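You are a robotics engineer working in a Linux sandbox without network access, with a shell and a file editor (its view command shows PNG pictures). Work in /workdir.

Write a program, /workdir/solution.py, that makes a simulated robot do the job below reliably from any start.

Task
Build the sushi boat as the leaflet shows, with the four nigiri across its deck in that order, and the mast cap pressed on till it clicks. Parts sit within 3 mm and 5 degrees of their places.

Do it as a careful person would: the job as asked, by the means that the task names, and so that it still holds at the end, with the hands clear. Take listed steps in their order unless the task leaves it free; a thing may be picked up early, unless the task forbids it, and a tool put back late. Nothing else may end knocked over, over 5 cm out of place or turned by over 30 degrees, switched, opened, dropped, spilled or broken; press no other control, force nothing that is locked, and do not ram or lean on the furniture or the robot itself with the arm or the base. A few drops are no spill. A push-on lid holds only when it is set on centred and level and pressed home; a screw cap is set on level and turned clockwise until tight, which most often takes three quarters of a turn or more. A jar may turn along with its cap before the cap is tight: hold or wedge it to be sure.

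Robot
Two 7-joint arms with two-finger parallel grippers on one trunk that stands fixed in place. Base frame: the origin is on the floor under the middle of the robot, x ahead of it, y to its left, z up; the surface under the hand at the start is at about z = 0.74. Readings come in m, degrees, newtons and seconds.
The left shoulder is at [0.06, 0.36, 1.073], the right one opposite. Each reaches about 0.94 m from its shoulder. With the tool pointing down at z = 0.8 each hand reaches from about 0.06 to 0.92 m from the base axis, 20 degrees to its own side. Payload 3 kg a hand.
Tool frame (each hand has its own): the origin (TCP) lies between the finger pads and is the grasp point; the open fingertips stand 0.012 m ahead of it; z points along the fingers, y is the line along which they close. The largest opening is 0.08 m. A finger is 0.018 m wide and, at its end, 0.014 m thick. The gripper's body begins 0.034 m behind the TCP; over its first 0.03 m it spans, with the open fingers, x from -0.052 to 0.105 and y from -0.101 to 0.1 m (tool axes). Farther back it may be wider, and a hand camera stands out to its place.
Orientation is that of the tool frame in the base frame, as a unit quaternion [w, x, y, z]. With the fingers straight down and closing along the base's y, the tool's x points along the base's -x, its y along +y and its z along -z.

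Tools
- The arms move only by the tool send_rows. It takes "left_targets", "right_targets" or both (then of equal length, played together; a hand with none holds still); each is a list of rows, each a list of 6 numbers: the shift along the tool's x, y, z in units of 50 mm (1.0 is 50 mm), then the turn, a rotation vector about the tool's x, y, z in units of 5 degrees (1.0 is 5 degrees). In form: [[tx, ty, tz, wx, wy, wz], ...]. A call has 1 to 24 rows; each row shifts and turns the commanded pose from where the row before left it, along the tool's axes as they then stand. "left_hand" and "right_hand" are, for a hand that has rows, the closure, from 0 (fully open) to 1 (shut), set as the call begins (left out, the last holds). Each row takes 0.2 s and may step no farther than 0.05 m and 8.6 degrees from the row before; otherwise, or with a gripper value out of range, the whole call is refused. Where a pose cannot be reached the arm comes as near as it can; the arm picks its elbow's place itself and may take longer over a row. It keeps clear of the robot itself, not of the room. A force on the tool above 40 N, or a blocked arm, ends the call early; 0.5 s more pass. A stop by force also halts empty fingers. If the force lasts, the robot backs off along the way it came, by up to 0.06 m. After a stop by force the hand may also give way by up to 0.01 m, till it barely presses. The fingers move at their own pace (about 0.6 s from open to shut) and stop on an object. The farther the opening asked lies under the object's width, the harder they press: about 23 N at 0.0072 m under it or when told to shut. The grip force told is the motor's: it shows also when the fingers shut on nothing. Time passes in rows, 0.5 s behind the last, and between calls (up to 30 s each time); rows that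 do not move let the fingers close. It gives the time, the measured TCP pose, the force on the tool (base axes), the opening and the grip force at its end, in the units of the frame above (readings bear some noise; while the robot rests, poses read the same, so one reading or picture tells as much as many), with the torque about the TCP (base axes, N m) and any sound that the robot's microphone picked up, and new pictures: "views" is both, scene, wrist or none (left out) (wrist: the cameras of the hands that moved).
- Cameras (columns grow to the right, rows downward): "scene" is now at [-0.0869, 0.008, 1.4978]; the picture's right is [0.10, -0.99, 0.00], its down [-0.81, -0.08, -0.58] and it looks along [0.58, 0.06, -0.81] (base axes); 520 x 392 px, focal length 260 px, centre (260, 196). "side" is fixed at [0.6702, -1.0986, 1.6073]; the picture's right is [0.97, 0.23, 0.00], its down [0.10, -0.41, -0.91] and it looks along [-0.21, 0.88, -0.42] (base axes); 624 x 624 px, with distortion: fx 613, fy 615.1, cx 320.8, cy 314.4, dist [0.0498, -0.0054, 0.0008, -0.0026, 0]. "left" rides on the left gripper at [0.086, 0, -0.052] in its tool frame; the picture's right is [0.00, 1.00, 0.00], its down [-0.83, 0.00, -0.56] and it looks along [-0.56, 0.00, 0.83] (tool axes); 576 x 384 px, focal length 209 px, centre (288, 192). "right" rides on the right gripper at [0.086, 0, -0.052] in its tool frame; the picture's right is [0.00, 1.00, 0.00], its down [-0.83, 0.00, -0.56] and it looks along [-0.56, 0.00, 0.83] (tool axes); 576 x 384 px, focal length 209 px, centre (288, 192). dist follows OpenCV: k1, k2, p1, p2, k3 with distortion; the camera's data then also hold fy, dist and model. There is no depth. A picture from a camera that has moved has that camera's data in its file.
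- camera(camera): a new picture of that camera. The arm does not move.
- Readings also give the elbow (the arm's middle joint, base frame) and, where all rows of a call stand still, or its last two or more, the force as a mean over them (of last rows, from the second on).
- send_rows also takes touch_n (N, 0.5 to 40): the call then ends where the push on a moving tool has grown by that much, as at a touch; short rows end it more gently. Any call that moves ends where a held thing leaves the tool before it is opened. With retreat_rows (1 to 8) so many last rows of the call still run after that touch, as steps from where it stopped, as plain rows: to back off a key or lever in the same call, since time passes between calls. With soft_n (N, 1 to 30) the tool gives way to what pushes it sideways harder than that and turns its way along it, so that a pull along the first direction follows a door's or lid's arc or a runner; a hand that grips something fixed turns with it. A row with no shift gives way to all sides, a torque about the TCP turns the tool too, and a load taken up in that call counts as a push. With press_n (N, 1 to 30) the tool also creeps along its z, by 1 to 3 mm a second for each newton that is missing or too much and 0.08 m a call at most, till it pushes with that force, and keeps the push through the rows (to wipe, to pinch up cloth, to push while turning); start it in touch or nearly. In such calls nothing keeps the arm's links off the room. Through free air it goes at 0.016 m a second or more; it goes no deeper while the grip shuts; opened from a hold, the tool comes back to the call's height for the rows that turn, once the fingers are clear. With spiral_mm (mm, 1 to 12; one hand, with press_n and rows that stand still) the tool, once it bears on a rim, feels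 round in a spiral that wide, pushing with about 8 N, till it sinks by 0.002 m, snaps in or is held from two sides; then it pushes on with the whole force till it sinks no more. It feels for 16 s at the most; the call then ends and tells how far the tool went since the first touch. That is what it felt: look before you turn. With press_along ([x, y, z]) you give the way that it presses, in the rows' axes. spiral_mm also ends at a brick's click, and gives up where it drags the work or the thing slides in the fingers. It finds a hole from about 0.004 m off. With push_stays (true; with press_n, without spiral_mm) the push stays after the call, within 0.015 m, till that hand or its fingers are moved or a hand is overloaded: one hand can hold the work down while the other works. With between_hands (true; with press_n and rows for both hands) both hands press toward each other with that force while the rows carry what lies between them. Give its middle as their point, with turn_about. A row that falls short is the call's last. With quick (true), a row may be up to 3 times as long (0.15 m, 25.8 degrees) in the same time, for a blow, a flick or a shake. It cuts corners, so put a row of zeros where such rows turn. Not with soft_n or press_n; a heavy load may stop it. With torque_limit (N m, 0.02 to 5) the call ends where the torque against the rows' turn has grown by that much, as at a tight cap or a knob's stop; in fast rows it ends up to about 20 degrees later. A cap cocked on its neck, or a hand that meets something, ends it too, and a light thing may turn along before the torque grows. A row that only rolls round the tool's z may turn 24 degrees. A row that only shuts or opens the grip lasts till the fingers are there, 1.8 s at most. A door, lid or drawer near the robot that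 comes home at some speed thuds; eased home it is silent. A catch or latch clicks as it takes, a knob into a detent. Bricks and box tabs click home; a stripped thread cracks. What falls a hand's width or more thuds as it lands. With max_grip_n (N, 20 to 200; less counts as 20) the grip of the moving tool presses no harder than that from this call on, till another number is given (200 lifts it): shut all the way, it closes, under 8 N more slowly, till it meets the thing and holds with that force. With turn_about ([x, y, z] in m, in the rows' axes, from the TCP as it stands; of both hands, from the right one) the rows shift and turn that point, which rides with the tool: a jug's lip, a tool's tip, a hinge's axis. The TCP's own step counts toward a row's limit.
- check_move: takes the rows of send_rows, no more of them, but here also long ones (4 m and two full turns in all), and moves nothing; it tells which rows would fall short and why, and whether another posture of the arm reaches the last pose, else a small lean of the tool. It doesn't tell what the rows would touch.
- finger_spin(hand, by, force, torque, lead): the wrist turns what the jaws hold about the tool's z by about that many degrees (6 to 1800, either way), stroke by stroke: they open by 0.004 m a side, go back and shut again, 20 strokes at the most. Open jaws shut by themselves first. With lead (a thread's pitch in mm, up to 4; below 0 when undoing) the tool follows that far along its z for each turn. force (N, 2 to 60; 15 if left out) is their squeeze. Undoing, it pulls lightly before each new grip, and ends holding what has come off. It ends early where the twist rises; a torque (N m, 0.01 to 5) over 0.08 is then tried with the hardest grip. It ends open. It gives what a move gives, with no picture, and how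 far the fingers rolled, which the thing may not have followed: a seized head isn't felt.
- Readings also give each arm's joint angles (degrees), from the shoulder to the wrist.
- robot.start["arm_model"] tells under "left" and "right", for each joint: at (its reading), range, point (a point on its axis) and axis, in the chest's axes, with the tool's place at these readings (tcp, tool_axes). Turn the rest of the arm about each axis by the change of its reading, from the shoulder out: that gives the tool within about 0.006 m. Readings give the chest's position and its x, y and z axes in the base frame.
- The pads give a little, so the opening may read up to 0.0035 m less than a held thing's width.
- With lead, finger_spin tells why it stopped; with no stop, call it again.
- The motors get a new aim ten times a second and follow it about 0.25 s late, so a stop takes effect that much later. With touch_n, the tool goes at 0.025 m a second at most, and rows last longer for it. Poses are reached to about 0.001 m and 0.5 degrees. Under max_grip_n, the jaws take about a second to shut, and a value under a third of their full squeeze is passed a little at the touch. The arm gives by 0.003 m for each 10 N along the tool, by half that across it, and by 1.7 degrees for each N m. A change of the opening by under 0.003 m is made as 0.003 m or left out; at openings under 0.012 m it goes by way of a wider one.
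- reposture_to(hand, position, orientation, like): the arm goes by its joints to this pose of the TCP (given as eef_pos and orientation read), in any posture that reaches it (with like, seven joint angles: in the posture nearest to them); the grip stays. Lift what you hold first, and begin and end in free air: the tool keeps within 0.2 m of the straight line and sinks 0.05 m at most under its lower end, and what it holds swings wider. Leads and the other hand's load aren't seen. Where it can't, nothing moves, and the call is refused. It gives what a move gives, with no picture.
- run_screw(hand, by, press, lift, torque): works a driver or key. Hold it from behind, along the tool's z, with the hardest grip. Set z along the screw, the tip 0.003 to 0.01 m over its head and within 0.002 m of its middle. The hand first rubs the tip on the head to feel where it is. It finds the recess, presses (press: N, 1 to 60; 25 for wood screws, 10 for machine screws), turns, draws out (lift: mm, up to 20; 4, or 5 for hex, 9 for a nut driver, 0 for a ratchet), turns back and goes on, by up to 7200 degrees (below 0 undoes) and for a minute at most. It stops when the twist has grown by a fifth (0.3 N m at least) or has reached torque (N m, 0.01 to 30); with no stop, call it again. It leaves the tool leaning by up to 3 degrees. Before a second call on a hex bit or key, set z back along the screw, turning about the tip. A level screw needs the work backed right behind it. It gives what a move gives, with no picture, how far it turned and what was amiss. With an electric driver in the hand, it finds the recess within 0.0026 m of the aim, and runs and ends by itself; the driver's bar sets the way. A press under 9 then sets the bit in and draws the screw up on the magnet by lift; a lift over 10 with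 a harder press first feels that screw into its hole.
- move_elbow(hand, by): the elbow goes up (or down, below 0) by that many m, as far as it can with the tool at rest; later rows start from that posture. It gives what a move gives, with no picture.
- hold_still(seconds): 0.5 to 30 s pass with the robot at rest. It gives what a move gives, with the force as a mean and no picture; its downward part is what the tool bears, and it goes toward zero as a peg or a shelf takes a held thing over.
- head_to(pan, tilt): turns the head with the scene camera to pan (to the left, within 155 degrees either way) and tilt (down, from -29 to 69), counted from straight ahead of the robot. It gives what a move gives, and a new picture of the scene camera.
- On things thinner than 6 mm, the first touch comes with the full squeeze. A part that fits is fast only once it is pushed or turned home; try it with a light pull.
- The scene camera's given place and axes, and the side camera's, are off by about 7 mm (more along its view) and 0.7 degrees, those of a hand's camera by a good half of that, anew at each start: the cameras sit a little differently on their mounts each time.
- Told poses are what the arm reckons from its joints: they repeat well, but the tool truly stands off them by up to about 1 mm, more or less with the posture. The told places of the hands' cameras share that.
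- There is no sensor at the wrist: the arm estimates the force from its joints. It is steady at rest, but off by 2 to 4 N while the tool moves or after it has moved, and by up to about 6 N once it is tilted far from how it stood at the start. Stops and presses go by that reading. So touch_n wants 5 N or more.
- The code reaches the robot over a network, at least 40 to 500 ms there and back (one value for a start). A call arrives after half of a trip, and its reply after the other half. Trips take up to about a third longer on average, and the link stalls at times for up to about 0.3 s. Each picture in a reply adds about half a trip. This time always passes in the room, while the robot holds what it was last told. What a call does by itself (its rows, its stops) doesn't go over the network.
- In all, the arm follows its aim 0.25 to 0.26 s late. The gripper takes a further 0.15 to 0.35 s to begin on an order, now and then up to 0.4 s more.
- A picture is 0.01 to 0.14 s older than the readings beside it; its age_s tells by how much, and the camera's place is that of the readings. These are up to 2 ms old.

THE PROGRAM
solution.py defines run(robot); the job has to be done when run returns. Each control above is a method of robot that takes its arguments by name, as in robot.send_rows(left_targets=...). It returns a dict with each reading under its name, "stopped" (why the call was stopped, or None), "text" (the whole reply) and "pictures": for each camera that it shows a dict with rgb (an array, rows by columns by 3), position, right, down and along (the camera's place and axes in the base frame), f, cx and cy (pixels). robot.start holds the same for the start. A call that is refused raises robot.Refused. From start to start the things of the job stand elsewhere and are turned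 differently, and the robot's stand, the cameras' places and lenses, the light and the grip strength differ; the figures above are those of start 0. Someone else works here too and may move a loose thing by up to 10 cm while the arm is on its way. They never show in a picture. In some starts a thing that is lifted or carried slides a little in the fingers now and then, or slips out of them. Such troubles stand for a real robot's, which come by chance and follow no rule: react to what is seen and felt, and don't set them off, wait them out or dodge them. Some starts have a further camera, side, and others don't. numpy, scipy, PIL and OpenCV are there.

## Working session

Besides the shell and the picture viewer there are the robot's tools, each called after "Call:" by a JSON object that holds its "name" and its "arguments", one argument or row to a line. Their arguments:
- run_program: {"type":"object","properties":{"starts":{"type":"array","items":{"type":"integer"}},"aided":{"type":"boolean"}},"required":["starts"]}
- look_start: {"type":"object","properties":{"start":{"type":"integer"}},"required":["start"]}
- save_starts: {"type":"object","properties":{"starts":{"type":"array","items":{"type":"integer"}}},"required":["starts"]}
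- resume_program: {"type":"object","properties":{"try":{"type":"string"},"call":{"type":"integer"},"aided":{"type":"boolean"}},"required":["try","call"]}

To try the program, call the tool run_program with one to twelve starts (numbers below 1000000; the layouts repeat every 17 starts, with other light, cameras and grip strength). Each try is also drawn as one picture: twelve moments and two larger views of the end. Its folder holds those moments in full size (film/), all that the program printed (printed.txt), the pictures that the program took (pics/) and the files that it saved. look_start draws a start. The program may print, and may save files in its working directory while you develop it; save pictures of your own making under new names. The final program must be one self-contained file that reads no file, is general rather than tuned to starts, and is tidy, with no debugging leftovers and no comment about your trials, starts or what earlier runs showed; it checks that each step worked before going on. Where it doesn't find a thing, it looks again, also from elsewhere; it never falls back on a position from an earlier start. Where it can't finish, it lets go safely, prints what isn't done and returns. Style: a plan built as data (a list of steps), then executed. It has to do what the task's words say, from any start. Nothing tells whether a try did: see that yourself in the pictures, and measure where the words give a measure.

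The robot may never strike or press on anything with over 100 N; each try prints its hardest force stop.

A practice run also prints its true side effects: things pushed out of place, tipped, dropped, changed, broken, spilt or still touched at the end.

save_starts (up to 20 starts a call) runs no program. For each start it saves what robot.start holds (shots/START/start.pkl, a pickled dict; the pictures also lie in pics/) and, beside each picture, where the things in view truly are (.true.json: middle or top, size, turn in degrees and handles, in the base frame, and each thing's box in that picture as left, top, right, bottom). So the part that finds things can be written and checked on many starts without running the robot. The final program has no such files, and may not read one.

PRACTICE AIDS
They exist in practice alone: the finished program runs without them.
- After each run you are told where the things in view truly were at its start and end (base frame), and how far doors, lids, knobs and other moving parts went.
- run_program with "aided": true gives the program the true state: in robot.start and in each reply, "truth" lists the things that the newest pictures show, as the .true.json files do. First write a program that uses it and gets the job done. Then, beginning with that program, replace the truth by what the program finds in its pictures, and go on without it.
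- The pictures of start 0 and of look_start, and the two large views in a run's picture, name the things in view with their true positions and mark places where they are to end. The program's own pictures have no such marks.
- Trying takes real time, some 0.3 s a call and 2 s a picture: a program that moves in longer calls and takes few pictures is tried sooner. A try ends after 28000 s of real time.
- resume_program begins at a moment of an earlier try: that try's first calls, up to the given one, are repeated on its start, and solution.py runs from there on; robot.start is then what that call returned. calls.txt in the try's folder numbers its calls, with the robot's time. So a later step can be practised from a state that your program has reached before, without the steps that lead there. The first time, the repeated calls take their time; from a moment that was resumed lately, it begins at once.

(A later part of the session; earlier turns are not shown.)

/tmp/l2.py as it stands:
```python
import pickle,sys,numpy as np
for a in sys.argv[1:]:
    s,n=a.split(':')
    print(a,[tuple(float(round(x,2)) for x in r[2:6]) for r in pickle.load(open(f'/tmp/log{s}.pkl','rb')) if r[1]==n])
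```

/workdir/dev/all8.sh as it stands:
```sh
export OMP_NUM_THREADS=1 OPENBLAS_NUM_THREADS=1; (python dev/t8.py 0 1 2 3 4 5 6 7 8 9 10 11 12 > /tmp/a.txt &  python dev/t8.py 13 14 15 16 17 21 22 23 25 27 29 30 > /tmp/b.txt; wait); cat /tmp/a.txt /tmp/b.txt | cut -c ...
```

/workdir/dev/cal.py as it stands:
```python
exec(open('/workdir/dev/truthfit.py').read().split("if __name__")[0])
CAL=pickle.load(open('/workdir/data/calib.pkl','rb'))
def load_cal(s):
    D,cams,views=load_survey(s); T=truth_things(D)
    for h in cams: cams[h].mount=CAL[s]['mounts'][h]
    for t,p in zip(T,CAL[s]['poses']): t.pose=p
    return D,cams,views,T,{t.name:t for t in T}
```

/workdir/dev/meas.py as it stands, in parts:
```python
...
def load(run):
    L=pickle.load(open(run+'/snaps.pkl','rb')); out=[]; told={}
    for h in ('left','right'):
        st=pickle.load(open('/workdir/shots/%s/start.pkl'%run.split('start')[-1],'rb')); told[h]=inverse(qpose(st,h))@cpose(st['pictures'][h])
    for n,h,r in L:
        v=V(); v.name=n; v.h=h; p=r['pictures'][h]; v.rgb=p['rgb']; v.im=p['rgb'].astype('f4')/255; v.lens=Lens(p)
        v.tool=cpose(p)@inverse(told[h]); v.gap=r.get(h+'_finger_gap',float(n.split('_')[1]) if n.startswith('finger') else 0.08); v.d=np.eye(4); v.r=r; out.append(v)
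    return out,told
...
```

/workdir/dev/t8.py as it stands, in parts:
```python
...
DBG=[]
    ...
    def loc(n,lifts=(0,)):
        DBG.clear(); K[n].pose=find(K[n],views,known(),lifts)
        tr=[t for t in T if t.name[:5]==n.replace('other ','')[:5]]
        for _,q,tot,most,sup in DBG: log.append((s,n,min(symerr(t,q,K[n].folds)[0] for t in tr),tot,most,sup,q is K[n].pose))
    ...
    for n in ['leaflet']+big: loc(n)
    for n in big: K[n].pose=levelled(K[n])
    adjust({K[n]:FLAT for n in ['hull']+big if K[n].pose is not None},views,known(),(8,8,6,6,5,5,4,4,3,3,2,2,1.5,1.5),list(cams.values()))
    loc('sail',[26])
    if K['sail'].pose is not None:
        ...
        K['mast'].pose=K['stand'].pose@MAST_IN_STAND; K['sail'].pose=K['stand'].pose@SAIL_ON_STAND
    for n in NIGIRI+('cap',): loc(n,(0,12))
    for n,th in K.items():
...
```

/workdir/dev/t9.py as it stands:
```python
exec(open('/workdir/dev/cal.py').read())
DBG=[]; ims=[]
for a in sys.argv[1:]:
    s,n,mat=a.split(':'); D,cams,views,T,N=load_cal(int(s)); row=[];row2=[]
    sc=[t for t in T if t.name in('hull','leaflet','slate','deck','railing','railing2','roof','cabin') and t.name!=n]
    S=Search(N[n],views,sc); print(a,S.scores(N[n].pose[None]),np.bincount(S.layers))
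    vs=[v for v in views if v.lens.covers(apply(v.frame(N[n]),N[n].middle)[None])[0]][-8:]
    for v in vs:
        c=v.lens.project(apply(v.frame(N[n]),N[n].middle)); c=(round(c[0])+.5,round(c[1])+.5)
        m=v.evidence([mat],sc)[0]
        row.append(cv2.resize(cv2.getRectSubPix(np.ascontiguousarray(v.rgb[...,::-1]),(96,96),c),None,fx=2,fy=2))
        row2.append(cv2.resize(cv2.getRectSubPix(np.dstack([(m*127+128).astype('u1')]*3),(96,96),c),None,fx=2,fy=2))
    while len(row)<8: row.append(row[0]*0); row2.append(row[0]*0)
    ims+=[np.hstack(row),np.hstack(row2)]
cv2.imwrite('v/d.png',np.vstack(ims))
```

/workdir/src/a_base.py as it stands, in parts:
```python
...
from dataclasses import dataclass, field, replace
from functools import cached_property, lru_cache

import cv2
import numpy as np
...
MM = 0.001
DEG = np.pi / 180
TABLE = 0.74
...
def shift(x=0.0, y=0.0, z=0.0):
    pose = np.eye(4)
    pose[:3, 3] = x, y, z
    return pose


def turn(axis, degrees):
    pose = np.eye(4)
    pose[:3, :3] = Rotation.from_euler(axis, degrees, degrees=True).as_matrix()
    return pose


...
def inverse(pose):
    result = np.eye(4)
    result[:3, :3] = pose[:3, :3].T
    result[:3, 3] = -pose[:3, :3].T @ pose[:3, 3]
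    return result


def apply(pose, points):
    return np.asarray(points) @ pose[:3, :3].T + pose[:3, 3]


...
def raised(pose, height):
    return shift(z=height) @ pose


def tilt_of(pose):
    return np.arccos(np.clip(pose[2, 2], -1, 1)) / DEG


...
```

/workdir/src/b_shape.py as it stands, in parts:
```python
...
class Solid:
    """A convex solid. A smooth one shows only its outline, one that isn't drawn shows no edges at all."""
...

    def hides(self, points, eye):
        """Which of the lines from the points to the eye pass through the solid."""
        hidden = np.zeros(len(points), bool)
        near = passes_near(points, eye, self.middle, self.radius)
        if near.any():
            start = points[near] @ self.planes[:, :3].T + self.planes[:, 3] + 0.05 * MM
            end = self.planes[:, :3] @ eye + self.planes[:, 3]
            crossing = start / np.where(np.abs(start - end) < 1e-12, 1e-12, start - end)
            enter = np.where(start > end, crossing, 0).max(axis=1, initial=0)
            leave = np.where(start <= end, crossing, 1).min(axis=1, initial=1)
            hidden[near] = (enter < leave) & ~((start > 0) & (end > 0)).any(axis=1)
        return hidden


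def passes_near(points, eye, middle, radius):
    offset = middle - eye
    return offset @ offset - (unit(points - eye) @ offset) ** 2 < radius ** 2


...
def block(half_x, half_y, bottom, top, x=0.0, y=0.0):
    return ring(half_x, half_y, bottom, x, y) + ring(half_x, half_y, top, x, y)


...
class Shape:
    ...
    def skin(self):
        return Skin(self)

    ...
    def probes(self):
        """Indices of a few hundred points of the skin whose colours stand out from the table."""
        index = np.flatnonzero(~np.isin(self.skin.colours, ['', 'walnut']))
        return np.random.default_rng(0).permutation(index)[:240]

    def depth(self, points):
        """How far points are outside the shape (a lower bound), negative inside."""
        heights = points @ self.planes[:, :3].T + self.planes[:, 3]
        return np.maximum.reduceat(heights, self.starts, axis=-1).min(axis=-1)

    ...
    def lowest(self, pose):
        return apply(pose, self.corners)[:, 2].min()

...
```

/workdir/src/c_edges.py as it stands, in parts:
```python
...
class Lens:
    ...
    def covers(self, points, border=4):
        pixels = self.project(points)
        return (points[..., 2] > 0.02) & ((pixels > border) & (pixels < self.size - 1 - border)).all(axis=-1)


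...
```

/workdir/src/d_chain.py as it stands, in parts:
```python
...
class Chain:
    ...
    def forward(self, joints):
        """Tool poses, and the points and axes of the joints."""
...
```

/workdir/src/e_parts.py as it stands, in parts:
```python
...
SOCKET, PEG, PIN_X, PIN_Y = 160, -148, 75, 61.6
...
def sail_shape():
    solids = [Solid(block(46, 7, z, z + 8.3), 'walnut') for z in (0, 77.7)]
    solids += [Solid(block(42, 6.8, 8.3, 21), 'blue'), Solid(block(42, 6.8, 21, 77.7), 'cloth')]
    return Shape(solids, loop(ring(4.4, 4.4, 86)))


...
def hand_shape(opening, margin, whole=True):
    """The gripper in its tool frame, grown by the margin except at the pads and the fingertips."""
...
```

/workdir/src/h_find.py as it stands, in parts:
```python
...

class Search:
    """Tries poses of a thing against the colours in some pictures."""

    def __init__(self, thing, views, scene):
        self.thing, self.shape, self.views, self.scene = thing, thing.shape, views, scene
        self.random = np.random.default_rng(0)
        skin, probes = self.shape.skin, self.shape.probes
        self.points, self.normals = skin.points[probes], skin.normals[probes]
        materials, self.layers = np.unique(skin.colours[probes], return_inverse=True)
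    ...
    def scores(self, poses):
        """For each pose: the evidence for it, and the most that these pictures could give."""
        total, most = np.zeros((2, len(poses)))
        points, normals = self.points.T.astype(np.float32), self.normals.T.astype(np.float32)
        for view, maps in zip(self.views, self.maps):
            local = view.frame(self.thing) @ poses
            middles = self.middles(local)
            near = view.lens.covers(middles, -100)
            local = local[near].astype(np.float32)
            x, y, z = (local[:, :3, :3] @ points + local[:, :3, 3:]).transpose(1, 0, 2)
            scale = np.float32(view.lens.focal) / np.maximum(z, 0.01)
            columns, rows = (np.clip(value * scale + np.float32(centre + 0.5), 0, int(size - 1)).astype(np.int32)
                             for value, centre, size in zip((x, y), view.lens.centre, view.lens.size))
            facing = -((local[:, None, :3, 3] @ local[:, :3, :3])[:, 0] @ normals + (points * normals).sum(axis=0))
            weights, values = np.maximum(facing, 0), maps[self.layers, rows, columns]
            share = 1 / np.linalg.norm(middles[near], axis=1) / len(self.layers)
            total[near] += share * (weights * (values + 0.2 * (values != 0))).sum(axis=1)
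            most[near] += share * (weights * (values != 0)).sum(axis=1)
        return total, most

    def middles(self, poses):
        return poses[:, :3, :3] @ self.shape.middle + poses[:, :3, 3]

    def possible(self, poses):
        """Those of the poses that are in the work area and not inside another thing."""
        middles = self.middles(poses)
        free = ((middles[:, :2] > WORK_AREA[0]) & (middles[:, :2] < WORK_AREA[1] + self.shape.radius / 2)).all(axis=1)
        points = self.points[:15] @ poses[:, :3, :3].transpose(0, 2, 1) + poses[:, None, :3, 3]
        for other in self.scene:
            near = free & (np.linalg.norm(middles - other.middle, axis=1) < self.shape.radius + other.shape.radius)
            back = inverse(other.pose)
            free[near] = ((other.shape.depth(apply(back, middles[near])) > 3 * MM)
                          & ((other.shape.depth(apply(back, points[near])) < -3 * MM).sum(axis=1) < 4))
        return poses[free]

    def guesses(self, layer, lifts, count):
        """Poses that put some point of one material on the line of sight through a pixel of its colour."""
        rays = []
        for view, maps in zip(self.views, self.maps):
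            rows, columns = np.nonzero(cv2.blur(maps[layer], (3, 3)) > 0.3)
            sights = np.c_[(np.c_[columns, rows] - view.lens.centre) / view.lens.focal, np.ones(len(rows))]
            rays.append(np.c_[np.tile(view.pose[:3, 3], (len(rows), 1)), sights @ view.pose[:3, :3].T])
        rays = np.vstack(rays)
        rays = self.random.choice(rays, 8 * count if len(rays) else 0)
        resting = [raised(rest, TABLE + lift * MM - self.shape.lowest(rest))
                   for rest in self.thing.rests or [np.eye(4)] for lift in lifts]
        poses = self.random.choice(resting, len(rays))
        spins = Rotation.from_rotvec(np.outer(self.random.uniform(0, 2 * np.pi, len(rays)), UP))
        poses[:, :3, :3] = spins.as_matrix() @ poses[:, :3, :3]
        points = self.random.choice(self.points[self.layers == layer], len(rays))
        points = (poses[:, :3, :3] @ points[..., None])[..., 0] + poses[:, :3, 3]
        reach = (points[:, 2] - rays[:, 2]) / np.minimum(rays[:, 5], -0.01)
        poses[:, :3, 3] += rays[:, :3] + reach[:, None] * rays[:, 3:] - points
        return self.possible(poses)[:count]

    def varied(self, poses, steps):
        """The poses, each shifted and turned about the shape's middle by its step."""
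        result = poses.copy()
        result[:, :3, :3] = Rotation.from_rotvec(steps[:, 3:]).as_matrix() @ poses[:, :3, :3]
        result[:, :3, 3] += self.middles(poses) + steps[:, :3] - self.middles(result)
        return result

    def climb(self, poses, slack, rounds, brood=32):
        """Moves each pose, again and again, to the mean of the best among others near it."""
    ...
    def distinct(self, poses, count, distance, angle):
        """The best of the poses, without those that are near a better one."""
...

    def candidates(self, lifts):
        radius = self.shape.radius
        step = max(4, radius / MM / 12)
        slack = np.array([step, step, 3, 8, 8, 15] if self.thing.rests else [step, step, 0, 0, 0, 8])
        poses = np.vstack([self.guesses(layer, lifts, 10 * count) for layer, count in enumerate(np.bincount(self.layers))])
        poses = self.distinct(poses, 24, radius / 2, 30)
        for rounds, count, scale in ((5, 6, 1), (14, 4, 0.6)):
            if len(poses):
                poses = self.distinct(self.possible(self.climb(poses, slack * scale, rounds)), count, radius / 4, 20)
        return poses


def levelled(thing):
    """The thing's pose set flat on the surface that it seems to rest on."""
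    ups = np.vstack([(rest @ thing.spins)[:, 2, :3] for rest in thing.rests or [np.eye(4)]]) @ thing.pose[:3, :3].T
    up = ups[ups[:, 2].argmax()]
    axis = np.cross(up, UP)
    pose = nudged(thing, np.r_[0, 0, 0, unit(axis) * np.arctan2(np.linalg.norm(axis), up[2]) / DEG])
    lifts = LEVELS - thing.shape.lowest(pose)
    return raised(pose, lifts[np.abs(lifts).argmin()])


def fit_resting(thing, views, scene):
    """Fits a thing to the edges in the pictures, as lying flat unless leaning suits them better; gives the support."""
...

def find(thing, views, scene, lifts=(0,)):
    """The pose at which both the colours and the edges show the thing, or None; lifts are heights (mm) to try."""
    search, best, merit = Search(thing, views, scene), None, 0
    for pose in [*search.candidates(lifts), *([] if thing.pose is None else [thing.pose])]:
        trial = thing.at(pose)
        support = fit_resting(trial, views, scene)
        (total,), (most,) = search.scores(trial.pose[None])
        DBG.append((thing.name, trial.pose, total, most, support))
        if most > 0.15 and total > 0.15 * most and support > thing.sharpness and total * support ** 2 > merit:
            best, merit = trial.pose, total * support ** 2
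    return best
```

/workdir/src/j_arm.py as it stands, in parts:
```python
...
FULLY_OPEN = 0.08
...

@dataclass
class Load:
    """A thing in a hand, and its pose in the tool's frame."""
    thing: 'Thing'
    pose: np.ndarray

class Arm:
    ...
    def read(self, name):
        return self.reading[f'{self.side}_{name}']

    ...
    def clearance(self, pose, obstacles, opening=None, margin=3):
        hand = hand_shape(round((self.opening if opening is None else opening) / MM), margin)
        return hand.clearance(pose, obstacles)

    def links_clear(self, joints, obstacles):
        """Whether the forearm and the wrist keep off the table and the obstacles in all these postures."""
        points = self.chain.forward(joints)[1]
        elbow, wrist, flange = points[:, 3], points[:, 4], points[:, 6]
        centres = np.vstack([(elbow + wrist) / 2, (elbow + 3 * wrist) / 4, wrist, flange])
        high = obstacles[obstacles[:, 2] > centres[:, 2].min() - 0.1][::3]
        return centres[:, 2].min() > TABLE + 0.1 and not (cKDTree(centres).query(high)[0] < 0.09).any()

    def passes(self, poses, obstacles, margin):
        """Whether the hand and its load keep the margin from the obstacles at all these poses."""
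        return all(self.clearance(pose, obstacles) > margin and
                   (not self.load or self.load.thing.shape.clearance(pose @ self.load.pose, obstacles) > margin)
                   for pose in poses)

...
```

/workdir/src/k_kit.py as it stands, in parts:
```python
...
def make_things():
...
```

View /workdir/v/d.png

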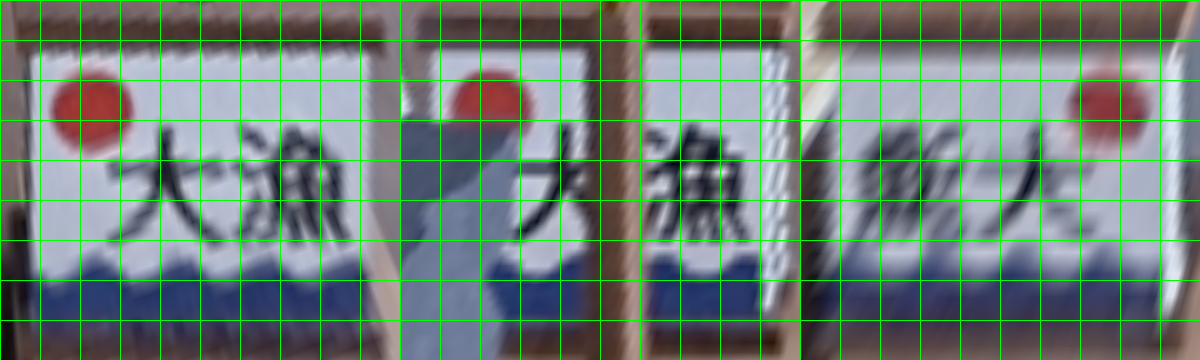

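```bash
cd /workdir && python - <<'EOF'
p='src/e_parts.py'; s=open(p).read()
s=s.replace("""Solid(block(42, 6.8, 21, 77.7), 'cloth')]
""","""Solid(block(42, 6.8, 21, 77.7), 'cloth')]
    solids += [Solid(block(8, 0.2, 54.5, 70.5, 27 * side, 6.8 * side), 'red', drawn=False) for side in (-1, 1)]
""")
open(p,'w').write(s)
p='src/b_shape.py'; s=open(p).read()
s=s.replace("['', 'walnut']","['', 'walnut', 'cloth']")
open(p,'w').write(s)
p='src/h_find.py'; s=open(p).read()
i=s.index('def find(')
s=s[:i]+'''def find(thing, views, scene, lifts=(0,)):
    """The pose at which both the colours and the edges show the thing, or None; lifts are heights (mm) to try."""
    search, best, merit = Search(thing, views, scene), None, 0
    poses = [*search.candidates(lifts), *([] if thing.pose is None else [thing.pose])]
    for pose in itertools.islice(poses, 8):
        trial = thing.at(pose)
        support = fit_resting(trial, views, scene)
        (total,), (most,) = search.scores(trial.pose[None])
        DBG.append((thing.name, trial.pose, total, most, support))
        if most > 0.15 and total > 0.15 * most and support > thing.sharpness and total * support ** 2 > merit:
            best, merit = trial.pose, total * support ** 2
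            poses += search.better_along(best)
    return best
'''
s=s.replace('''    def candidates(self, lifts):''','''    def better_along(self, pose):
        """The pose slid along the thing's length to where the colours suit it best, if that is elsewhere."""
        offsets = np.linspace(-0.5, 0.5, 41) * self.shape.radius
        offset = offsets[self.scores(pose @ np.array([shift(x) for x in offsets]))[0].argmax()]
        return [pose @ shift(offset)] if abs(offset) > 8 * MM else []

    def candidates(self, lifts):''')
open(p,'w').write(s)
p='dev/t8.py'; s=open(p).read()
s=s.replace("    for n in big: K[n].pose=levelled(K[n])","    big=[n for n in big if K[n].pose is not None]\n    for n in big: K[n].pose=levelled(K[n])")
open(p,'w').write(s)
EOF
bash dev/all8.sh
```

```text
 0 st 0.81/0.11 cams 0.2/0.02 0.1/0.01 26s
 1 leaf 4/0  stand NONE! mast NONE! sail NONE! cams 0.3/0.04 0.2/0.03 23s
 2 st 0.81/0.19 cams 0.1/0.03 0.8/0.10 24s
 3 st 0.79/0.16 cap 1/6  tuna 1/5  cams 0.3/0.03 0.3/0.06 24s
 4 st 0.70/0.12 cams 0.6/0.05 1.1/0.16 26s
 5 leaf 7/0  stand NONE! mast NONE! sail NONE! cap 2/5  cams 0.1/0.02 0.2/0.03 25s
 6 st 0.82/0.09 cap 7/163! cams 0.3/0.04 0.4/0.06 24s
 7 st 0.83/0.12 cams 0.3/0.02 0.9/0.13 26s
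 8 st 0.73/0.12 cams 0.0/0.02 0.6/0.09 26s
 9 stand NONE! mast NONE! sail NONE! cams 0.6/0.07 0.2/0.02 24s
10 st 0.75/0.09 cams 0.3/0.04 0.5/0.06 27s
11 stand NONE! mast NONE! sail NONE! cams 0.2/0.01 0.1/0.02 25s
12 st 0.81/0.10 leaf 8/0  cams 0.2/0.03 0.2/0.03 23s
13 st 0.78/0.12 cap 6/126! cams 0.2/0.04 0.2/0.03 24s
14 st 0.85/0.18 leaf 9/0! cams 0.3/0.02 0.5/0.09 23s
15 stand NONE! mast NONE! sail NONE! cap 1/5  cams 0.3/0.04 0.4/0.04 24s
16 leaf 6/0  stand NONE! mast NONE! sail NONE! cams 0.2/0.04 0.3/0.02 24s
17 st 0.84/0.09 cams 0.3/0.03 0.1/0.01 22s
21 st 0.75/0.13 leaf 40/0! mackerel NONE! cams 0.1/0.01 0.1/0.01 25s
22 stand NONE! mast NONE! sail NONE! cap 5/150! cams 0.3/0.03 0.7/0.08 25s
23 st 0.78/0.14 cap 5/163! cams 0.3/0.04 0.1/0.01 25s
25 hull 92/180! stand NONE! cabin NONE! mast NONE! sail NONE! cams 0.4/0.02 0.5/0.04 21s
27 st 0.78/0.16 cams 0.2/0.02 0.2/0.02 26s
29 st 0.74/0.14 leaf 3/0  cams 0.2/0.02 0.2/0.02 27s
30 st 0.81/0.10 cams 0.4/0.05 0.3/0.05 26s
```

```bash
cd /workdir && python /tmp/l2.py 1:sail 5:sail 9:sail 11:sail 15:sail 16:sail 22:sail 25:sail 21:leaflet 25:hull; python dev/t9.py 1:sail:blue 9:sail:blue 21:leaflet:paper
```

```text
1:sail [(557.79, 0.49, 0.6, 0.17), (605.58, 0.51, 0.61, 0.09), (654.5, 0.39, 0.83, 0.1), (585.43, 0.37, 1.13, 0.11)]
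5:sail [(488.73, 0.24, 0.92, 0.07), (474.56, 0.12, 1.03, 0.14), (556.63, 0.07, 0.95, 0.1), (609.65, 0.34, 0.87, 0.12)]
9:sail [(312.29, 0.29, 1.15, 0.09), (345.69, 0.68, 1.06, 0.14), (682.88, 0.21, 0.87, 0.12), (684.07, 0.21, 0.86, 0.11)]
11:sail [(336.02, 0.19, 1.2, 0.08), (329.25, 0.52, 1.12, 0.13), (350.35, 0.17, 1.19, 0.08), (496.44, 0.53, 0.56, 0.24)]
15:sail [(798.97, 0.04, 0.85, 0.19), (552.5, 0.22, 0.66, 0.09), (580.78, 0.21, 0.64, 0.12), (443.56, 0.15, 0.8, 0.11)]
16:sail [(469.55, 0.52, 0.93, 0.09), (465.57, 0.53, 0.97, 0.16), (465.59, 0.54, 0.99, 0.16), (474.41, 0.41, 0.89, 0.12)]
22:sail [(422.82, 0.14, 0.81, 0.22), (746.25, 0.08, 0.67, 0.17), (417.09, 0.07, 0.84, 0.2), (418.37, 0.04, 0.69, 0.2)]
25:sail [(417.71, 0.34, 0.76, 0.13), (508.25, 0.37, 0.78, 0.11), (519.77, 0.48, 0.59, 0.22), (417.28, 0.37, 0.93, 0.1)]
21:leaflet [(65.06, 1.21, 1.95, 0.67), (12.01, 1.02, 1.62, 0.2), (94.41, 1.16, 1.3, 0.39), (64.61, 1.02, 1.36, 0.41), (40.06, 1.48, 1.89, 0.69)]
25:hull [(95.29, 3.79, 4.88, 0.41), (1.62, 4.17, 4.66, 0.38), (155.08, 1.59, 3.69, 0.19), (126.0, 4.08, 4.83, 0.34)]
1:sail:blue (array([0.73]), array([1.49])) [171  69]
9:sail:blue (array([0.52]), array([1.32])) [171  69]
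21:leaflet:paper (array([0.39]), array([0.46])) [240]Traceback (most recent call last):
  File "/workdir/dev/t9.py", line 13, in <module>
    while len(row)<8: row.append(row[0]*0); row2.append(row[0]*0)
                                 ~~~^^^
IndexError: list index out of range
```

View /workdir/v/d.png

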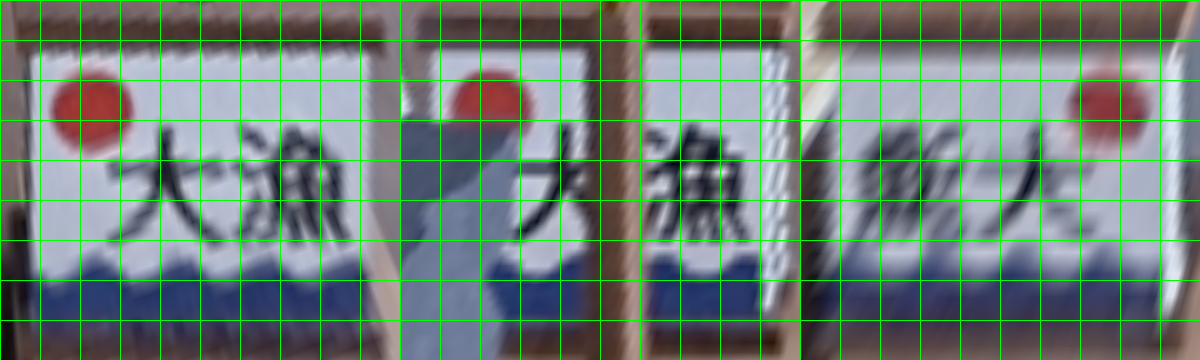

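```bash
cd /workdir && python - <<'EOF'
p='src/h_find.py'; s=open(p).read()
s=s.replace("near = view.lens.covers(middles, -100)","near = view.lens.covers(middles + [0, 0, 2 * self.shape.radius], 0)")
s=s.replace('''            rows, columns = np.nonzero(cv2.blur(maps[layer], (3, 3)) > 0.3)
''','''            labels = cv2.connectedComponents((cv2.blur(maps[layer], (3, 3)) > 0.3).astype(np.uint8))[1]
            rows, columns = np.nonzero(labels)
            chances.append(np.minimum(1, (100 / np.bincount(labels.ravel())[labels[rows, columns]]) ** 0.5))
''')
s=s.replace("        rays = []\n","        rays, chances = [], []\n")
s=s.replace('''        rays = np.vstack(rays)
        rays = self.random.choice(rays, 8 * count if len(rays) else 0)
''','''        rays, chances = np.vstack(rays), np.concatenate(chances)
        if not len(rays):
            return np.zeros((0, 4, 4))
        rays = self.random.choice(rays, 8 * count, p=chances / chances.sum())
''')
i=s.index('    def better_along('); j=s.index('def levelled')
s=s[:i]+'''    def alternatives(self, pose):
        """Poses that are easily mistaken for this one: slid along the thing's length, or turned end for end."""
        offsets = np.linspace(-0.5, 0.5, 41) * self.shape.radius
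        offset = offsets[self.scores(pose @ np.array([shift(x) for x in offsets]))[0].argmax()]
        poses = [pose @ shift(offset)] if abs(offset) > 8 * MM else []
        if self.thing.folds == 1:
            poses.append(pose @ turn('z', 180))
        if self.thing.folds > 4:
            poses.append(self.varied(pose[None], np.array([[0, 0, 0, 0, 0, np.pi]]))[0])
        return poses

    def candidates(self, lifts, effort):
        radius = self.shape.radius
        step = max(4, radius / MM / 12)
        slack = np.array([step, step, 3, 8, 8, 15] if self.thing.rests else [step, step, 0, 0, 0, 8])
        counts = 10 * effort * np.bincount(self.layers)
        poses = np.vstack([self.guesses(layer, lifts, count) for layer, count in enumerate(counts)])
        poses = self.distinct(poses, 24 * effort, radius / 2, 30)
        for rounds, count, scale in ((5, 6 * effort, 1), (14, 4 * effort, 0.6)):
            if len(poses):
                poses = self.distinct(self.possible(self.climb(poses, slack * scale, rounds)), count, radius / 4, 20)
        return list(poses)

    def judge(self, pose):
        """The pose fitted to the edges, and how well colours and edges bear it out (0 if they don't)."""
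        trial = self.thing.at(pose)
        support = fit_resting(trial, self.views, self.scene)
        (total,), (most,) = self.scores(trial.pose[None])
        DBG.append((trial.name, trial.pose, total, most, support))
        return trial.pose, total * support ** 2 * (most > 0.15 and total > 0.15 * most and support > trial.sharpness)


'''+s[j:]
i=s.index('def find(')
s=s[:i]+'''def find(thing, views, scene, lifts=(0,)):
    """The pose at which both the colours and the edges show the thing, or None; lifts are heights (mm) to try."""
    search = Search(thing, views, scene)
    for effort in (2, 6):
        poses = search.candidates(lifts, effort) + ([] if thing.pose is None else [thing.pose])
        best = max(map(search.judge, poses), key=merit_of, default=(None, 0))
        if merit_of(best):
            for _ in range(2):
                best = max([best, *map(search.judge, search.alternatives(best[0]))], key=merit_of)
            return best[0]
    return None
'''
s=s.replace("class Search:","merit_of = itemgetter(1)\n\n\nclass Search:").replace("* MM\n\n\nmerit_of","* MM\nmerit_of")
open(p,'w').write(s)
p='src/a_base.py'; s=open(p).read()
s=s.replace("from functools import cached_property, lru_cache\n","from functools import cached_property, lru_cache\nfrom operator import attrgetter, itemgetter\n")
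open(p,'w').write(s)
p='dev/t8.py'; s=open(p).read()
s=s.replace("    loc('sail',[26])","    for n in NIGIRI: loc(n,(0,12))\n    loc('sail',[26])").replace("for n in NIGIRI+('cap',): loc(n,(0,12))","loc('cap',(0,12))")
open(p,'w').write(s)
EOF
cat > dev/all8.sh <<'EOF'
export OMP_NUM_THREADS=1 OPENBLAS_NUM_THREADS=1; (python dev/t8.py 0 1 2 3 4 5 6 7 8 9 10 11 12 > /tmp/a.txt &  python dev/t8.py 13 14 15 16 17 21 22 23 25 27 29 30 > /tmp/b.txt; wait); cat /tmp/a.txt /tmp/b.txt | cut -c1-330
EOF
bash dev/all8.sh
```

```text
 0 st 0.80/0.11 cams 0.2/0.02 0.1/0.01 40s
 1 st 0.80/0.15 cams 0.3/0.04 0.2/0.03 40s
13 st 0.77/0.12 cams 0.2/0.04 0.2/0.03 39s
14 st 0.85/0.18 cams 0.3/0.02 0.5/0.09 41s
15 st 0.82/0.20 cap 0/5  cams 0.3/0.04 0.4/0.04 47s
16 st 0.72/0.07 leaf 6/0  cams 0.2/0.04 0.3/0.02 41s
17 st 0.84/0.10 cams 0.3/0.03 0.1/0.01 40s
21 st 0.75/0.09 cams 0.1/0.01 0.1/0.01 42s
22 st 0.80/0.10 leaf 3/0  cams 0.3/0.03 0.7/0.08 42s
23 st 0.78/0.13 cams 0.3/0.04 0.1/0.01 43s
25 st 0.71/0.12 cams 0.3/0.02 0.7/0.07 42s
27 st 0.78/0.16 cams 0.1/0.02 0.2/0.02 46s
29 st 0.75/0.11 leaf 6/0  omel 4/6  cams 0.2/0.02 0.2/0.02 44s
30 st 0.81/0.11 cams 0.4/0.05 0.3/0.05 41s
```

```bash
cd /workdir && python - <<'EOF'
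p='src/h_find.py'; s=open(p).read()
s=s.replace('''        points = self.points[:15] @ poses[:, :3, :3].transpose(0, 2, 1) + poses[:, None, :3, 3]
        for other in self.scene:
            near = free & (np.linalg.norm(middles - other.middle, axis=1) < self.shape.radius + other.shape.radius)
            back = inverse(other.pose)
            free[near] = ((other.shape.depth(apply(back, middles[near])) > 3 * MM)
                          & ((other.shape.depth(apply(back, points[near])) < -3 * MM).sum(axis=1) < 4))
''','''        points = self.points[:15] @ poses[:, :3, :3].transpose(0, 2, 1) + poses[:, None, :3, 3]
        for other in self.scene:
            back = inverse(other.pose)
            free &= ~other.shape.contains(apply(back, middles), 3 * MM)
            free[free] = other.shape.contains(apply(back, points[free]), -3 * MM).sum(axis=1) < 4
''')
open(p,'w').write(s)
p='src/b_shape.py'; s=open(p).read()
s=s.replace('''    def hides(self, points, eye):
        hidden = np.zeros(len(points), bool)
        near = passes_near(points, eye, self.middle, self.radius)
        if near.any():
            hidden[near] = np.any(''','''    def contains(self, points, margin):
        inside = ((points > self.low - margin) & (points < self.high + margin)).all(axis=-1)
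        batches = np.array_split(points[inside], inside.sum() // 5000 + 1)
        inside[inside] = np.concatenate([self.depth(batch) < margin for batch in batches])
        return inside

    def hides(self, points, eye):
        hidden = np.zeros(len(points), bool)
        near = passes_near(points, eye, self.middle, self.radius)
        if near.any():
            hidden[near] = np.any(''')
open(p,'w').write(s)
EOF
export OMP_NUM_THREADS=1 OPENBLAS_NUM_THREADS=1; (/usr/bin/time -v python dev/t8.py 2 3 4 5 6 7 2>&1 | egrep 'cams|Maximum res|Error' > /tmp/a.txt &  python dev/t8.py 8 9 10 11 12 > /tmp/b.txt; wait); cat /tmp/a.txt /tmp/b.txt
```

```text
 8 st 0.75/0.12 cams 0.0/0.02 0.6/0.09 45s
 9 st 0.75/0.07 mast 1/4  cap 0/4  cams 0.6/0.07 0.2/0.02 39s
10 st 0.75/0.11 cams 0.3/0.04 0.5/0.06 37s
11 st 0.85/0.10 cams 0.2/0.01 0.1/0.02 37s
12 st 0.81/0.12 cams 0.2/0.03 0.2/0.03 31s
```

```bash
cd /workdir && export OMP_NUM_THREADS=1 OPENBLAS_NUM_THREADS=1; (python dev/t8.py 2 3 4 > /tmp/a.txt &  python dev/t8.py 5 6 7 > /tmp/b.txt; wait); cat /tmp/a.txt /tmp/b.txt
```

```text
 2 st 0.81/0.15 cams 0.1/0.03 0.8/0.10 32s
 3 st 0.79/0.15 cap 1/4  tuna 1/5  cams 0.3/0.03 0.3/0.06 32s
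 4 st 0.70/0.09 cams 0.6/0.05 1.1/0.16 38s
 5 st 0.80/0.08 leaf 7/0  cap 2/5  cams 0.1/0.02 0.2/0.03 35s
 6 st 0.82/0.10 cams 0.3/0.04 0.4/0.06 33s
 7 st 0.83/0.12 leaf 5/0  cams 0.3/0.02 0.9/0.13 38s
```

```bash
cd /workdir && python - <<'EOF'
import re
p='src/j_arm.py'; s=open(p).read()
s=re.sub(r"@dataclass\nclass Load:.*?\n\n\n","",s,flags=re.S)
s=s.replace("self.load.thing.shape.clearance","self.load.shape.clearance")
open(p,'w').write(s)
EOF
cat > src/l_scene.py <<'EOF'


# ---------------------------------------------------------------- what stands where

class Scene:
    def __init__(self):
        self.things = make_things()
        self.built = []
        self.ground = None

    def __getitem__(self, name):
        return self.things[name]

    def known(self, *without):
        return [thing for thing in self.things.values() if thing.pose is not None and thing not in without]

    def obstacles(self, *without):
        clouds = [apply(thing.pose, thing.shape.skin.points) for thing in self.known(*without) if not thing.held]
        return np.vstack([np.zeros((0, 3)), *clouds])

    def relocate(self, thing, pose):
        """Gives a thing a new pose; what is built on the hull goes with the hull."""
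        for part in self.built if thing is self['hull'] else []:
            part.pose = pose @ inverse(thing.pose) @ part.pose
        thing.pose = pose

    def mark_ground(self):
        """The table is known to lie between the things that stand on it."""
        self.ground = ConvexHull(self.obstacles()[:, :2]).equations

    def on_ground(self, points):
        return (points[:, :2] @ self.ground[:, :2].T + self.ground[:, 2]).max(axis=1) < -0.01

    def free_spots(self, thing, near):
        """Open places on the table, the best first."""
        grid = np.mgrid[0.3:0.72:0.015, -0.5:0.5:0.015].reshape(2, -1).T
        grid = grid[self.on_ground(grid)]
        room = cKDTree(self.obstacles(thing)[:, :2]).query(grid)[0]
        merit = np.minimum(room, 0.12) - 0.1 * np.linalg.norm(grid - near[:2], axis=1)
        spots = []
        for spot in grid[np.argsort(-merit)]:
            if all(np.linalg.norm(spot - other) > 0.09 for other in spots):
                spots.append(spot)
        return spots[:5]

    def parking_poses(self, thing, spot):
        """Poses in which a thing can be left standing at a spot."""
        obstacles = self.obstacles(thing)
        for yaw in range(0, 180 if thing.folds in (2, 4) else 360, 30):
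            pose = shift(*spot) @ turn('z', yaw) @ thing.rests[0]
            pose = raised(pose, TABLE - thing.shape.lowest(pose))
            crowded_in = thing.shape.contains(apply(inverse(pose), obstacles), 0.015).any()
            if not crowded_in and self.on_ground(apply(pose, thing.shape.corners)).all():
                yield pose
EOF
cat > src/m_plan.py <<'EOF'


# ---------------------------------------------------------------- choosing grips
# A room is the gap beside each finger and the margin round the hand (mm), and the cost of working that tightly.

ROOMS_TO_TAKE = ((9, 8, 0), (6, 4, 1), (3, 2, 3))
ROOMS_TO_LEAVE = ((4, 5, 0), (3, 2, 1.5))
RISES = np.array([0, 8, 16, 26, 40, 60, 80]) * MM
cost_of = attrgetter('cost')


@dataclass
class Hold:
    """A way for an arm to have its fingers round a thing that is at this pose."""
    grip: Grip
    pose: np.ndarray
    opening: float
    cost: float
    arm: Arm = None

    @property
    def tool(self):
        return self.pose @ self.grip.pose


def clear_holds(thing, pose, choices, obstacles, rooms):
    """The holds to which the hand can come straight down without touching anything else."""
    obstacles = obstacles[np.linalg.norm(obstacles - pose[:3, 3], axis=1) < 0.32]
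    for grip in choices:
        spun = pose @ thing.spins
        rolls, downs = np.abs(spun[:, 2, :3] @ grip.pose[:3, 1]), -spun[:, 2, :3] @ grip.pose[:3, 2]
        for k in np.flatnonzero((rolls < min(rolls.min() + 0.04, 0.7)) & (downs > -0.35)):
            for gap, margin, cost in rooms:
                hold = Hold(grip, spun[k], min(grip.width + 2 * gap * MM, FULLY_OPEN),
                            grip.cost + cost + 5 * (1 - max(downs[k], 0.5)))
                hand = hand_shape(round(hold.opening / MM), margin)
                if all(hand.clearance(raised(hold.tool, rise), obstacles, MM) > 0 for rise in RISES):
                    yield hold
                    break


def holds(thing, pose, choices, arms, obstacles, rooms):
    """The clear holds that the arms can reach, the cheapest first."""
    clear, result = list(clear_holds(thing, pose, choices, obstacles, rooms)), []
    for arm in arms if clear else []:
        postures, strain = arm.chain.postures([hold.tool for hold in clear])
        strain = strain + arm.chain.postures([raised(hold.tool, RISES[-1]) for hold in clear])[1]
        result += [replace(hold, arm=arm, cost=hold.cost + extra) for hold, posture, extra in zip(clear, postures, strain)
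                   if np.isfinite(extra) and arm.links_clear(posture, obstacles)]
    return sorted(result, key=cost_of)


def best_pair(takes, leaves):
    """The cheapest way to take a thing and leave it with one arm and one grip: its cost and the two holds."""
    pairs = [(take.cost + leave.cost, take, leave) for take in takes for leave in leaves
             if take.arm is leave.arm and take.grip is leave.grip]
    return min(pairs, key=itemgetter(0), default=(np.inf, None, None))


def tipped(thing, pose):
    """The pose, and those from which the thing still falls back into it, each with its cost."""
    for angle in (0, -12, 12, -22, 22) if thing.soft else (0,):
        leaning = pose @ turn('y', angle)
        yield raised(leaning, TABLE - thing.shape.lowest(leaning)), abs(angle) / 3


def detour(scene, thing, takes, leaves, arms):
    """The cheapest way to park a thing where it can be taken as one of the leaves needs it."""
    obstacles, options = scene.obstacles(thing), []
    first, second = (list(dict.fromkeys(hold.grip for hold in group)) for group in (takes, leaves))
    near = takes[0].tool[:3, 3] if takes else None
    for spot in scene.free_spots(thing, near) if takes and thing.rests else []:
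        for pose in scene.parking_poses(thing, spot):
            onward = best_pair(holds(thing, pose, second, arms, obstacles, ROOMS_TO_TAKE), leaves)[0]
            for leaning, extra in tipped(thing, pose) if np.isfinite(onward) else []:
                cost, take, leave = best_pair(takes, holds(thing, leaning, first, arms, obstacles, ROOMS_TO_LEAVE))
                if take:
                    options.append((cost + extra + onward + 4, take, leave))
        if options:
            break
    return min(options, key=itemgetter(0), default=(np.inf, None, None))
EOF
cat > dev/p1.py <<'EOF'
exec(open('/workdir/dev/lib.py').read())
class R: pass
SEATS=[('deck','hull',shift(z=-.012)),('railing','hull',shift(y=PIN_Y*MM)),('other railing','hull',shift(y=-PIN_Y*MM)),('cabin','hull',shift(PEG*MM)),('roof','cabin',shift(z=.038))]+[(n,'hull',shift(x*MM)) for n,x in zip(NIGIRI,(-69,-23,23,69))]+[('mast','hull',shift(.16,0,-.012)),('sail','mast',shift(z=.08)),('cap','mast',shift(z=.1735))]
def setup(s):
    D=pickle.load(open(f'/workdir/data/s{s}.pkl','rb')); r=R(); r.start=D['start']; F=pickle.load(open(f'/workdir/data/found{s}.pk','rb'))
    arms=[Arm(r,h) for h in('left','right')]; S=Scene()
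    for n,p in F['poses'].items(): S[n].pose=p
    c=S['cap']; c.pose=levelled(c)
    S.mark_ground(); return S,arms
def lean(h): return '%.0f'%(np.arccos(-h.tool[2,2])/DEG)
if __name__=='__main__':
  for s in map(int,sys.argv[1:]):
    S,arms=setup(s); out=f'{s:2d} '; t0=time.time()
    for n,b,seat in SEATS:
        t=S[n]; goal=S[b].pose@seat; ob=S.obstacles(t)
        takes=holds(t,t.pose,t.grips,arms,ob,ROOMS_TO_TAKE); leaves=holds(t,goal,t.grips,arms,ob,ROOMS_TO_LEAVE)
        c,a,l=best_pair(takes,leaves); out+=n[:4]+':'
        if a: out+=f'{a.arm.side[0]}{c:.0f}'+(f'({lean(a)},{lean(l)})' if lean(l)!='0' else '')
        if c>9+2.5*(n=='cap'):
            c2,a,l=detour(S,t,takes,leaves,arms)
            out+=f'/D{a.arm.side[0]}{c2:.0f}({lean(a)},{lean(l)})' if a else f'/NONE![{len(takes)},{len(leaves)}]'
        out+=' '; t.pose=goal
    print(out,'%.0fs'%(time.time()-t0),flush=True)
EOF
export OMP_NUM_THREADS=1 OPENBLAS_NUM_THREADS=1; (python dev/p1.py 0 1 2 3 4 5 6 7 8 > /tmp/a.txt &  python dev/p1.py 9 10 11 12 13 14 15 16 > /tmp/b.txt; wait); cat /tmp/a.txt /tmp/b.txt
```

```text
 0 deck:r0 rail:l0 othe:l0 cabi:l0 roof:l0 tuna:r0(10,10) omel:/NONE![0,11] praw:l1 mack:l0 mast:r0 sail:/NONE![6,0] cap:/NONE![0,573]  7s
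 1 deck:l0 rail:l0 othe:r4(30,30) cabi:l0 roof:l0 tuna:l1(20,20) omel:r0 praw:r1(20,20) mack:l0 mast:r0 sail:/NONE![6,0] cap:/NONE![0,520]  7s
 2 deck:l0 rail:r3(30,30) othe:l0 cabi:l0 roof:l0 tuna:l1(20,20) omel:l1(10,10) praw:r0 mack:/NONE![0,12] mast:r0 sail:/NONE![6,0] cap:r3(5,90)  7s
 3 deck:r0 rail:l0 othe:l0 cabi:l0 roof:l0 tuna:l1(15,20) omel:l0(10,10) praw:r0 mack:l0 mast:l0 sail:/NONE![7,0] cap:r3(5,90)  7s
 4 deck:r0 rail:l0 othe:l0 cabi:l0 roof:l6(15,15) tuna:l1(20,20) omel:l1(10,10) praw:/NONE![0,16] mack:l0(10,10) mast:r0 sail:/NONE![6,0] cap:r4(5,90)  7s
 5 deck:r0 rail:l0 othe:l0 cabi:l0 roof:l0 tuna:/NONE![0,6] omel:r0 praw:/NONE![8,16] mack:l0 mast:r0 sail:/NONE![6,0] cap:r3(5,90)  10s
 6 deck:r0 rail:l0 othe:l0 cabi:l0 roof:l0 tuna:/NONE![0,7] omel:/NONE![0,13] praw:r0 mack:l0 mast:r0 sail:/NONE![6,0] cap:/NONE![0,479]  7s
 7 deck:r0 rail:l0 othe:r1(15,15) cabi:l0 roof:l0 tuna:l1(18,20) omel:r0(10,10) praw:l0(10,10) mack:/NONE![0,12] mast:r0 sail:/NONE![6,0] cap:/NONE![0,505]  6s
 8 deck:r0 rail:r0 othe:r1(15,15) cabi:l0(15,15) roof:l0 tuna:l0(10,10) omel:l0 praw:/NONE![0,15] mack:/NONE![0,12] mast:l0 sail:/NONE![7,0] cap:r3(5,90)  6s
 9 deck:r0 rail:l0(15,15) othe:l0 cabi:l0 roof:r6(15,15) tuna:l1(16,20) omel:r0 praw:r0 mack:l0(10,10) mast:r0 sail:/NONE![6,0] cap:/NONE![0,562]  7s
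10 deck:r0 rail:/NONE![0,50] othe:l0 cabi:l0 roof:l0 tuna:/NONE![0,6] omel:l0(10,10) praw:r0 mack:/NONE![0,11] mast:r0 sail:/NONE![7,0] cap:l3(5,90)  7s
11 deck:r0 rail:l0 othe:l0 cabi:r0 roof:l3 tuna:r1(20,20) omel:l0(10,10) praw:r0 mack:r0 mast:r0 sail:/NONE![6,0] cap:r4(5,90)  7s
12 deck:r0 rail:l0 othe:l0 cabi:l0 roof:l0 tuna:r1(10,10) omel:/NONE![0,11] praw:r0 mack:l0 mast:r0 sail:/NONE![7,0] cap:/NONE![0,568]  7s
13 deck:r0 rail:r2(30,30) othe:l0(15,15) cabi:l0 roof:l0 tuna:/NONE![0,6] omel:/NONE![4,12] praw:/NONE![0,14] mack:l1(10,10) mast:l0 sail:/NONE![7,0] cap:r3(5,90)  9s
14 deck:r0 rail:l0 othe:r0(15,15) cabi:l0 roof:l0 tuna:l3(10,10) omel:r1 praw:r1(10,10) mack:/NONE![0,13] mast:r0 sail:/NONE![6,0] cap:l3(5,90)  6s
15 deck:l0 rail:l0 othe:l0 cabi:l0 roof:l0 tuna:/Dl6(20,20) omel:l0(10,10) praw:r3 mack:r0 mast:r0 sail:/NONE![6,0] cap:r6(5,90)  9s
16 deck:r0 rail:l0 othe:r5(15,15) cabi:l0 roof:l0 tuna:l1(20,20) omel:/NONE![0,14] praw:r0 mack:l0 mast:r0 sail:/NONE![6,0] cap:r3(5,90)  7s
```

```bash
cd /workdir && cat > dev/top.py <<'EOF'
exec(open('/workdir/dev/p1.py').read().split("if __name__")[0])
COL=dict(pine=(150,190,220),walnut=(40,60,90),oak=(80,120,160),green=(70,160,110),blue=(150,70,40),red=(40,40,180),tuna=(60,50,220),prawn=(150,160,250),omelette=(40,220,240),mackerel=(230,180,140),rice=(240,240,240),cloth=(220,220,220),paper=(200,200,200),slate=(90,80,70),brass=(20,170,220))
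def top(S,c,half,px=380,extra=()):
    im=np.full((px,px,3),30,'u1'); k=px/2/half; items=[]
    for t in list(S.known())+list(extra):
        for so in t.shape.solids:
            P=apply(t.pose,so.corners); items.append((P[:,2].max(),P,COL.get(so.colour,(120,120,120))))
    for z,P,col in sorted(items,key=lambda i:i[0]):
        q=cv2.convexHull(np.round(np.c_[px/2-(P[:,1]-c[1])*k,px/2-(P[:,0]-c[0])*k]*8).astype('i4'))
        cv2.fillConvexPoly(im,q,col,cv2.LINE_AA,3); cv2.polylines(im,[q],True,(0,0,0),1,cv2.LINE_AA,3)
    return im
if __name__=='__main__':
    ims=[]
    for a in sys.argv[1:]:
        s,n=a.split(':'); S,arms=setup(int(s)); im=top(S,S[n].middle,0.13,310)
        cv2.putText(im,a+' t%.0f z%.0f'%(tilt_of(S[n].pose),(S[n].shape.lowest(S[n].pose)-TABLE)/MM),(5,15),0,0.5,(0,255,0),1); ims.append(im)
    while len(ims)%5: ims.append(ims[0]*0)
    cv2.imwrite('v/d.png',np.vstack([np.hstack(ims[i:i+5]) for i in range(0,len(ims),5)]))
    a=arms[0]; T,P,_=a.chain.forward(a.joints); print(apply(inverse(T[0]),P[0])/MM)
EOF
python dev/top.py 0:omelette 2:mackerel 4:prawn 5:tuna 5:prawn 6:tuna 7:mackerel 8:prawn 10:tuna 12:omelette 13:tuna 14:mackerel 16:omelette 15:tuna 10:railing 0:cap 1:cap 6:cap 7:cap 9:cap 12:cap 4:roof 9:roof 15:cap 11:roof
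```

```text
[[ 585.23  176.38    3.26]
 [ 585.23  176.38    3.26]
 [ 527.48  164.35 -307.15]
 [ 450.05  140.35 -291.9 ]
 [  83.93   26.45 -207.  ]
 [  83.93   26.45 -207.  ]
 [   0.01    0.03 -100.  ]]
```

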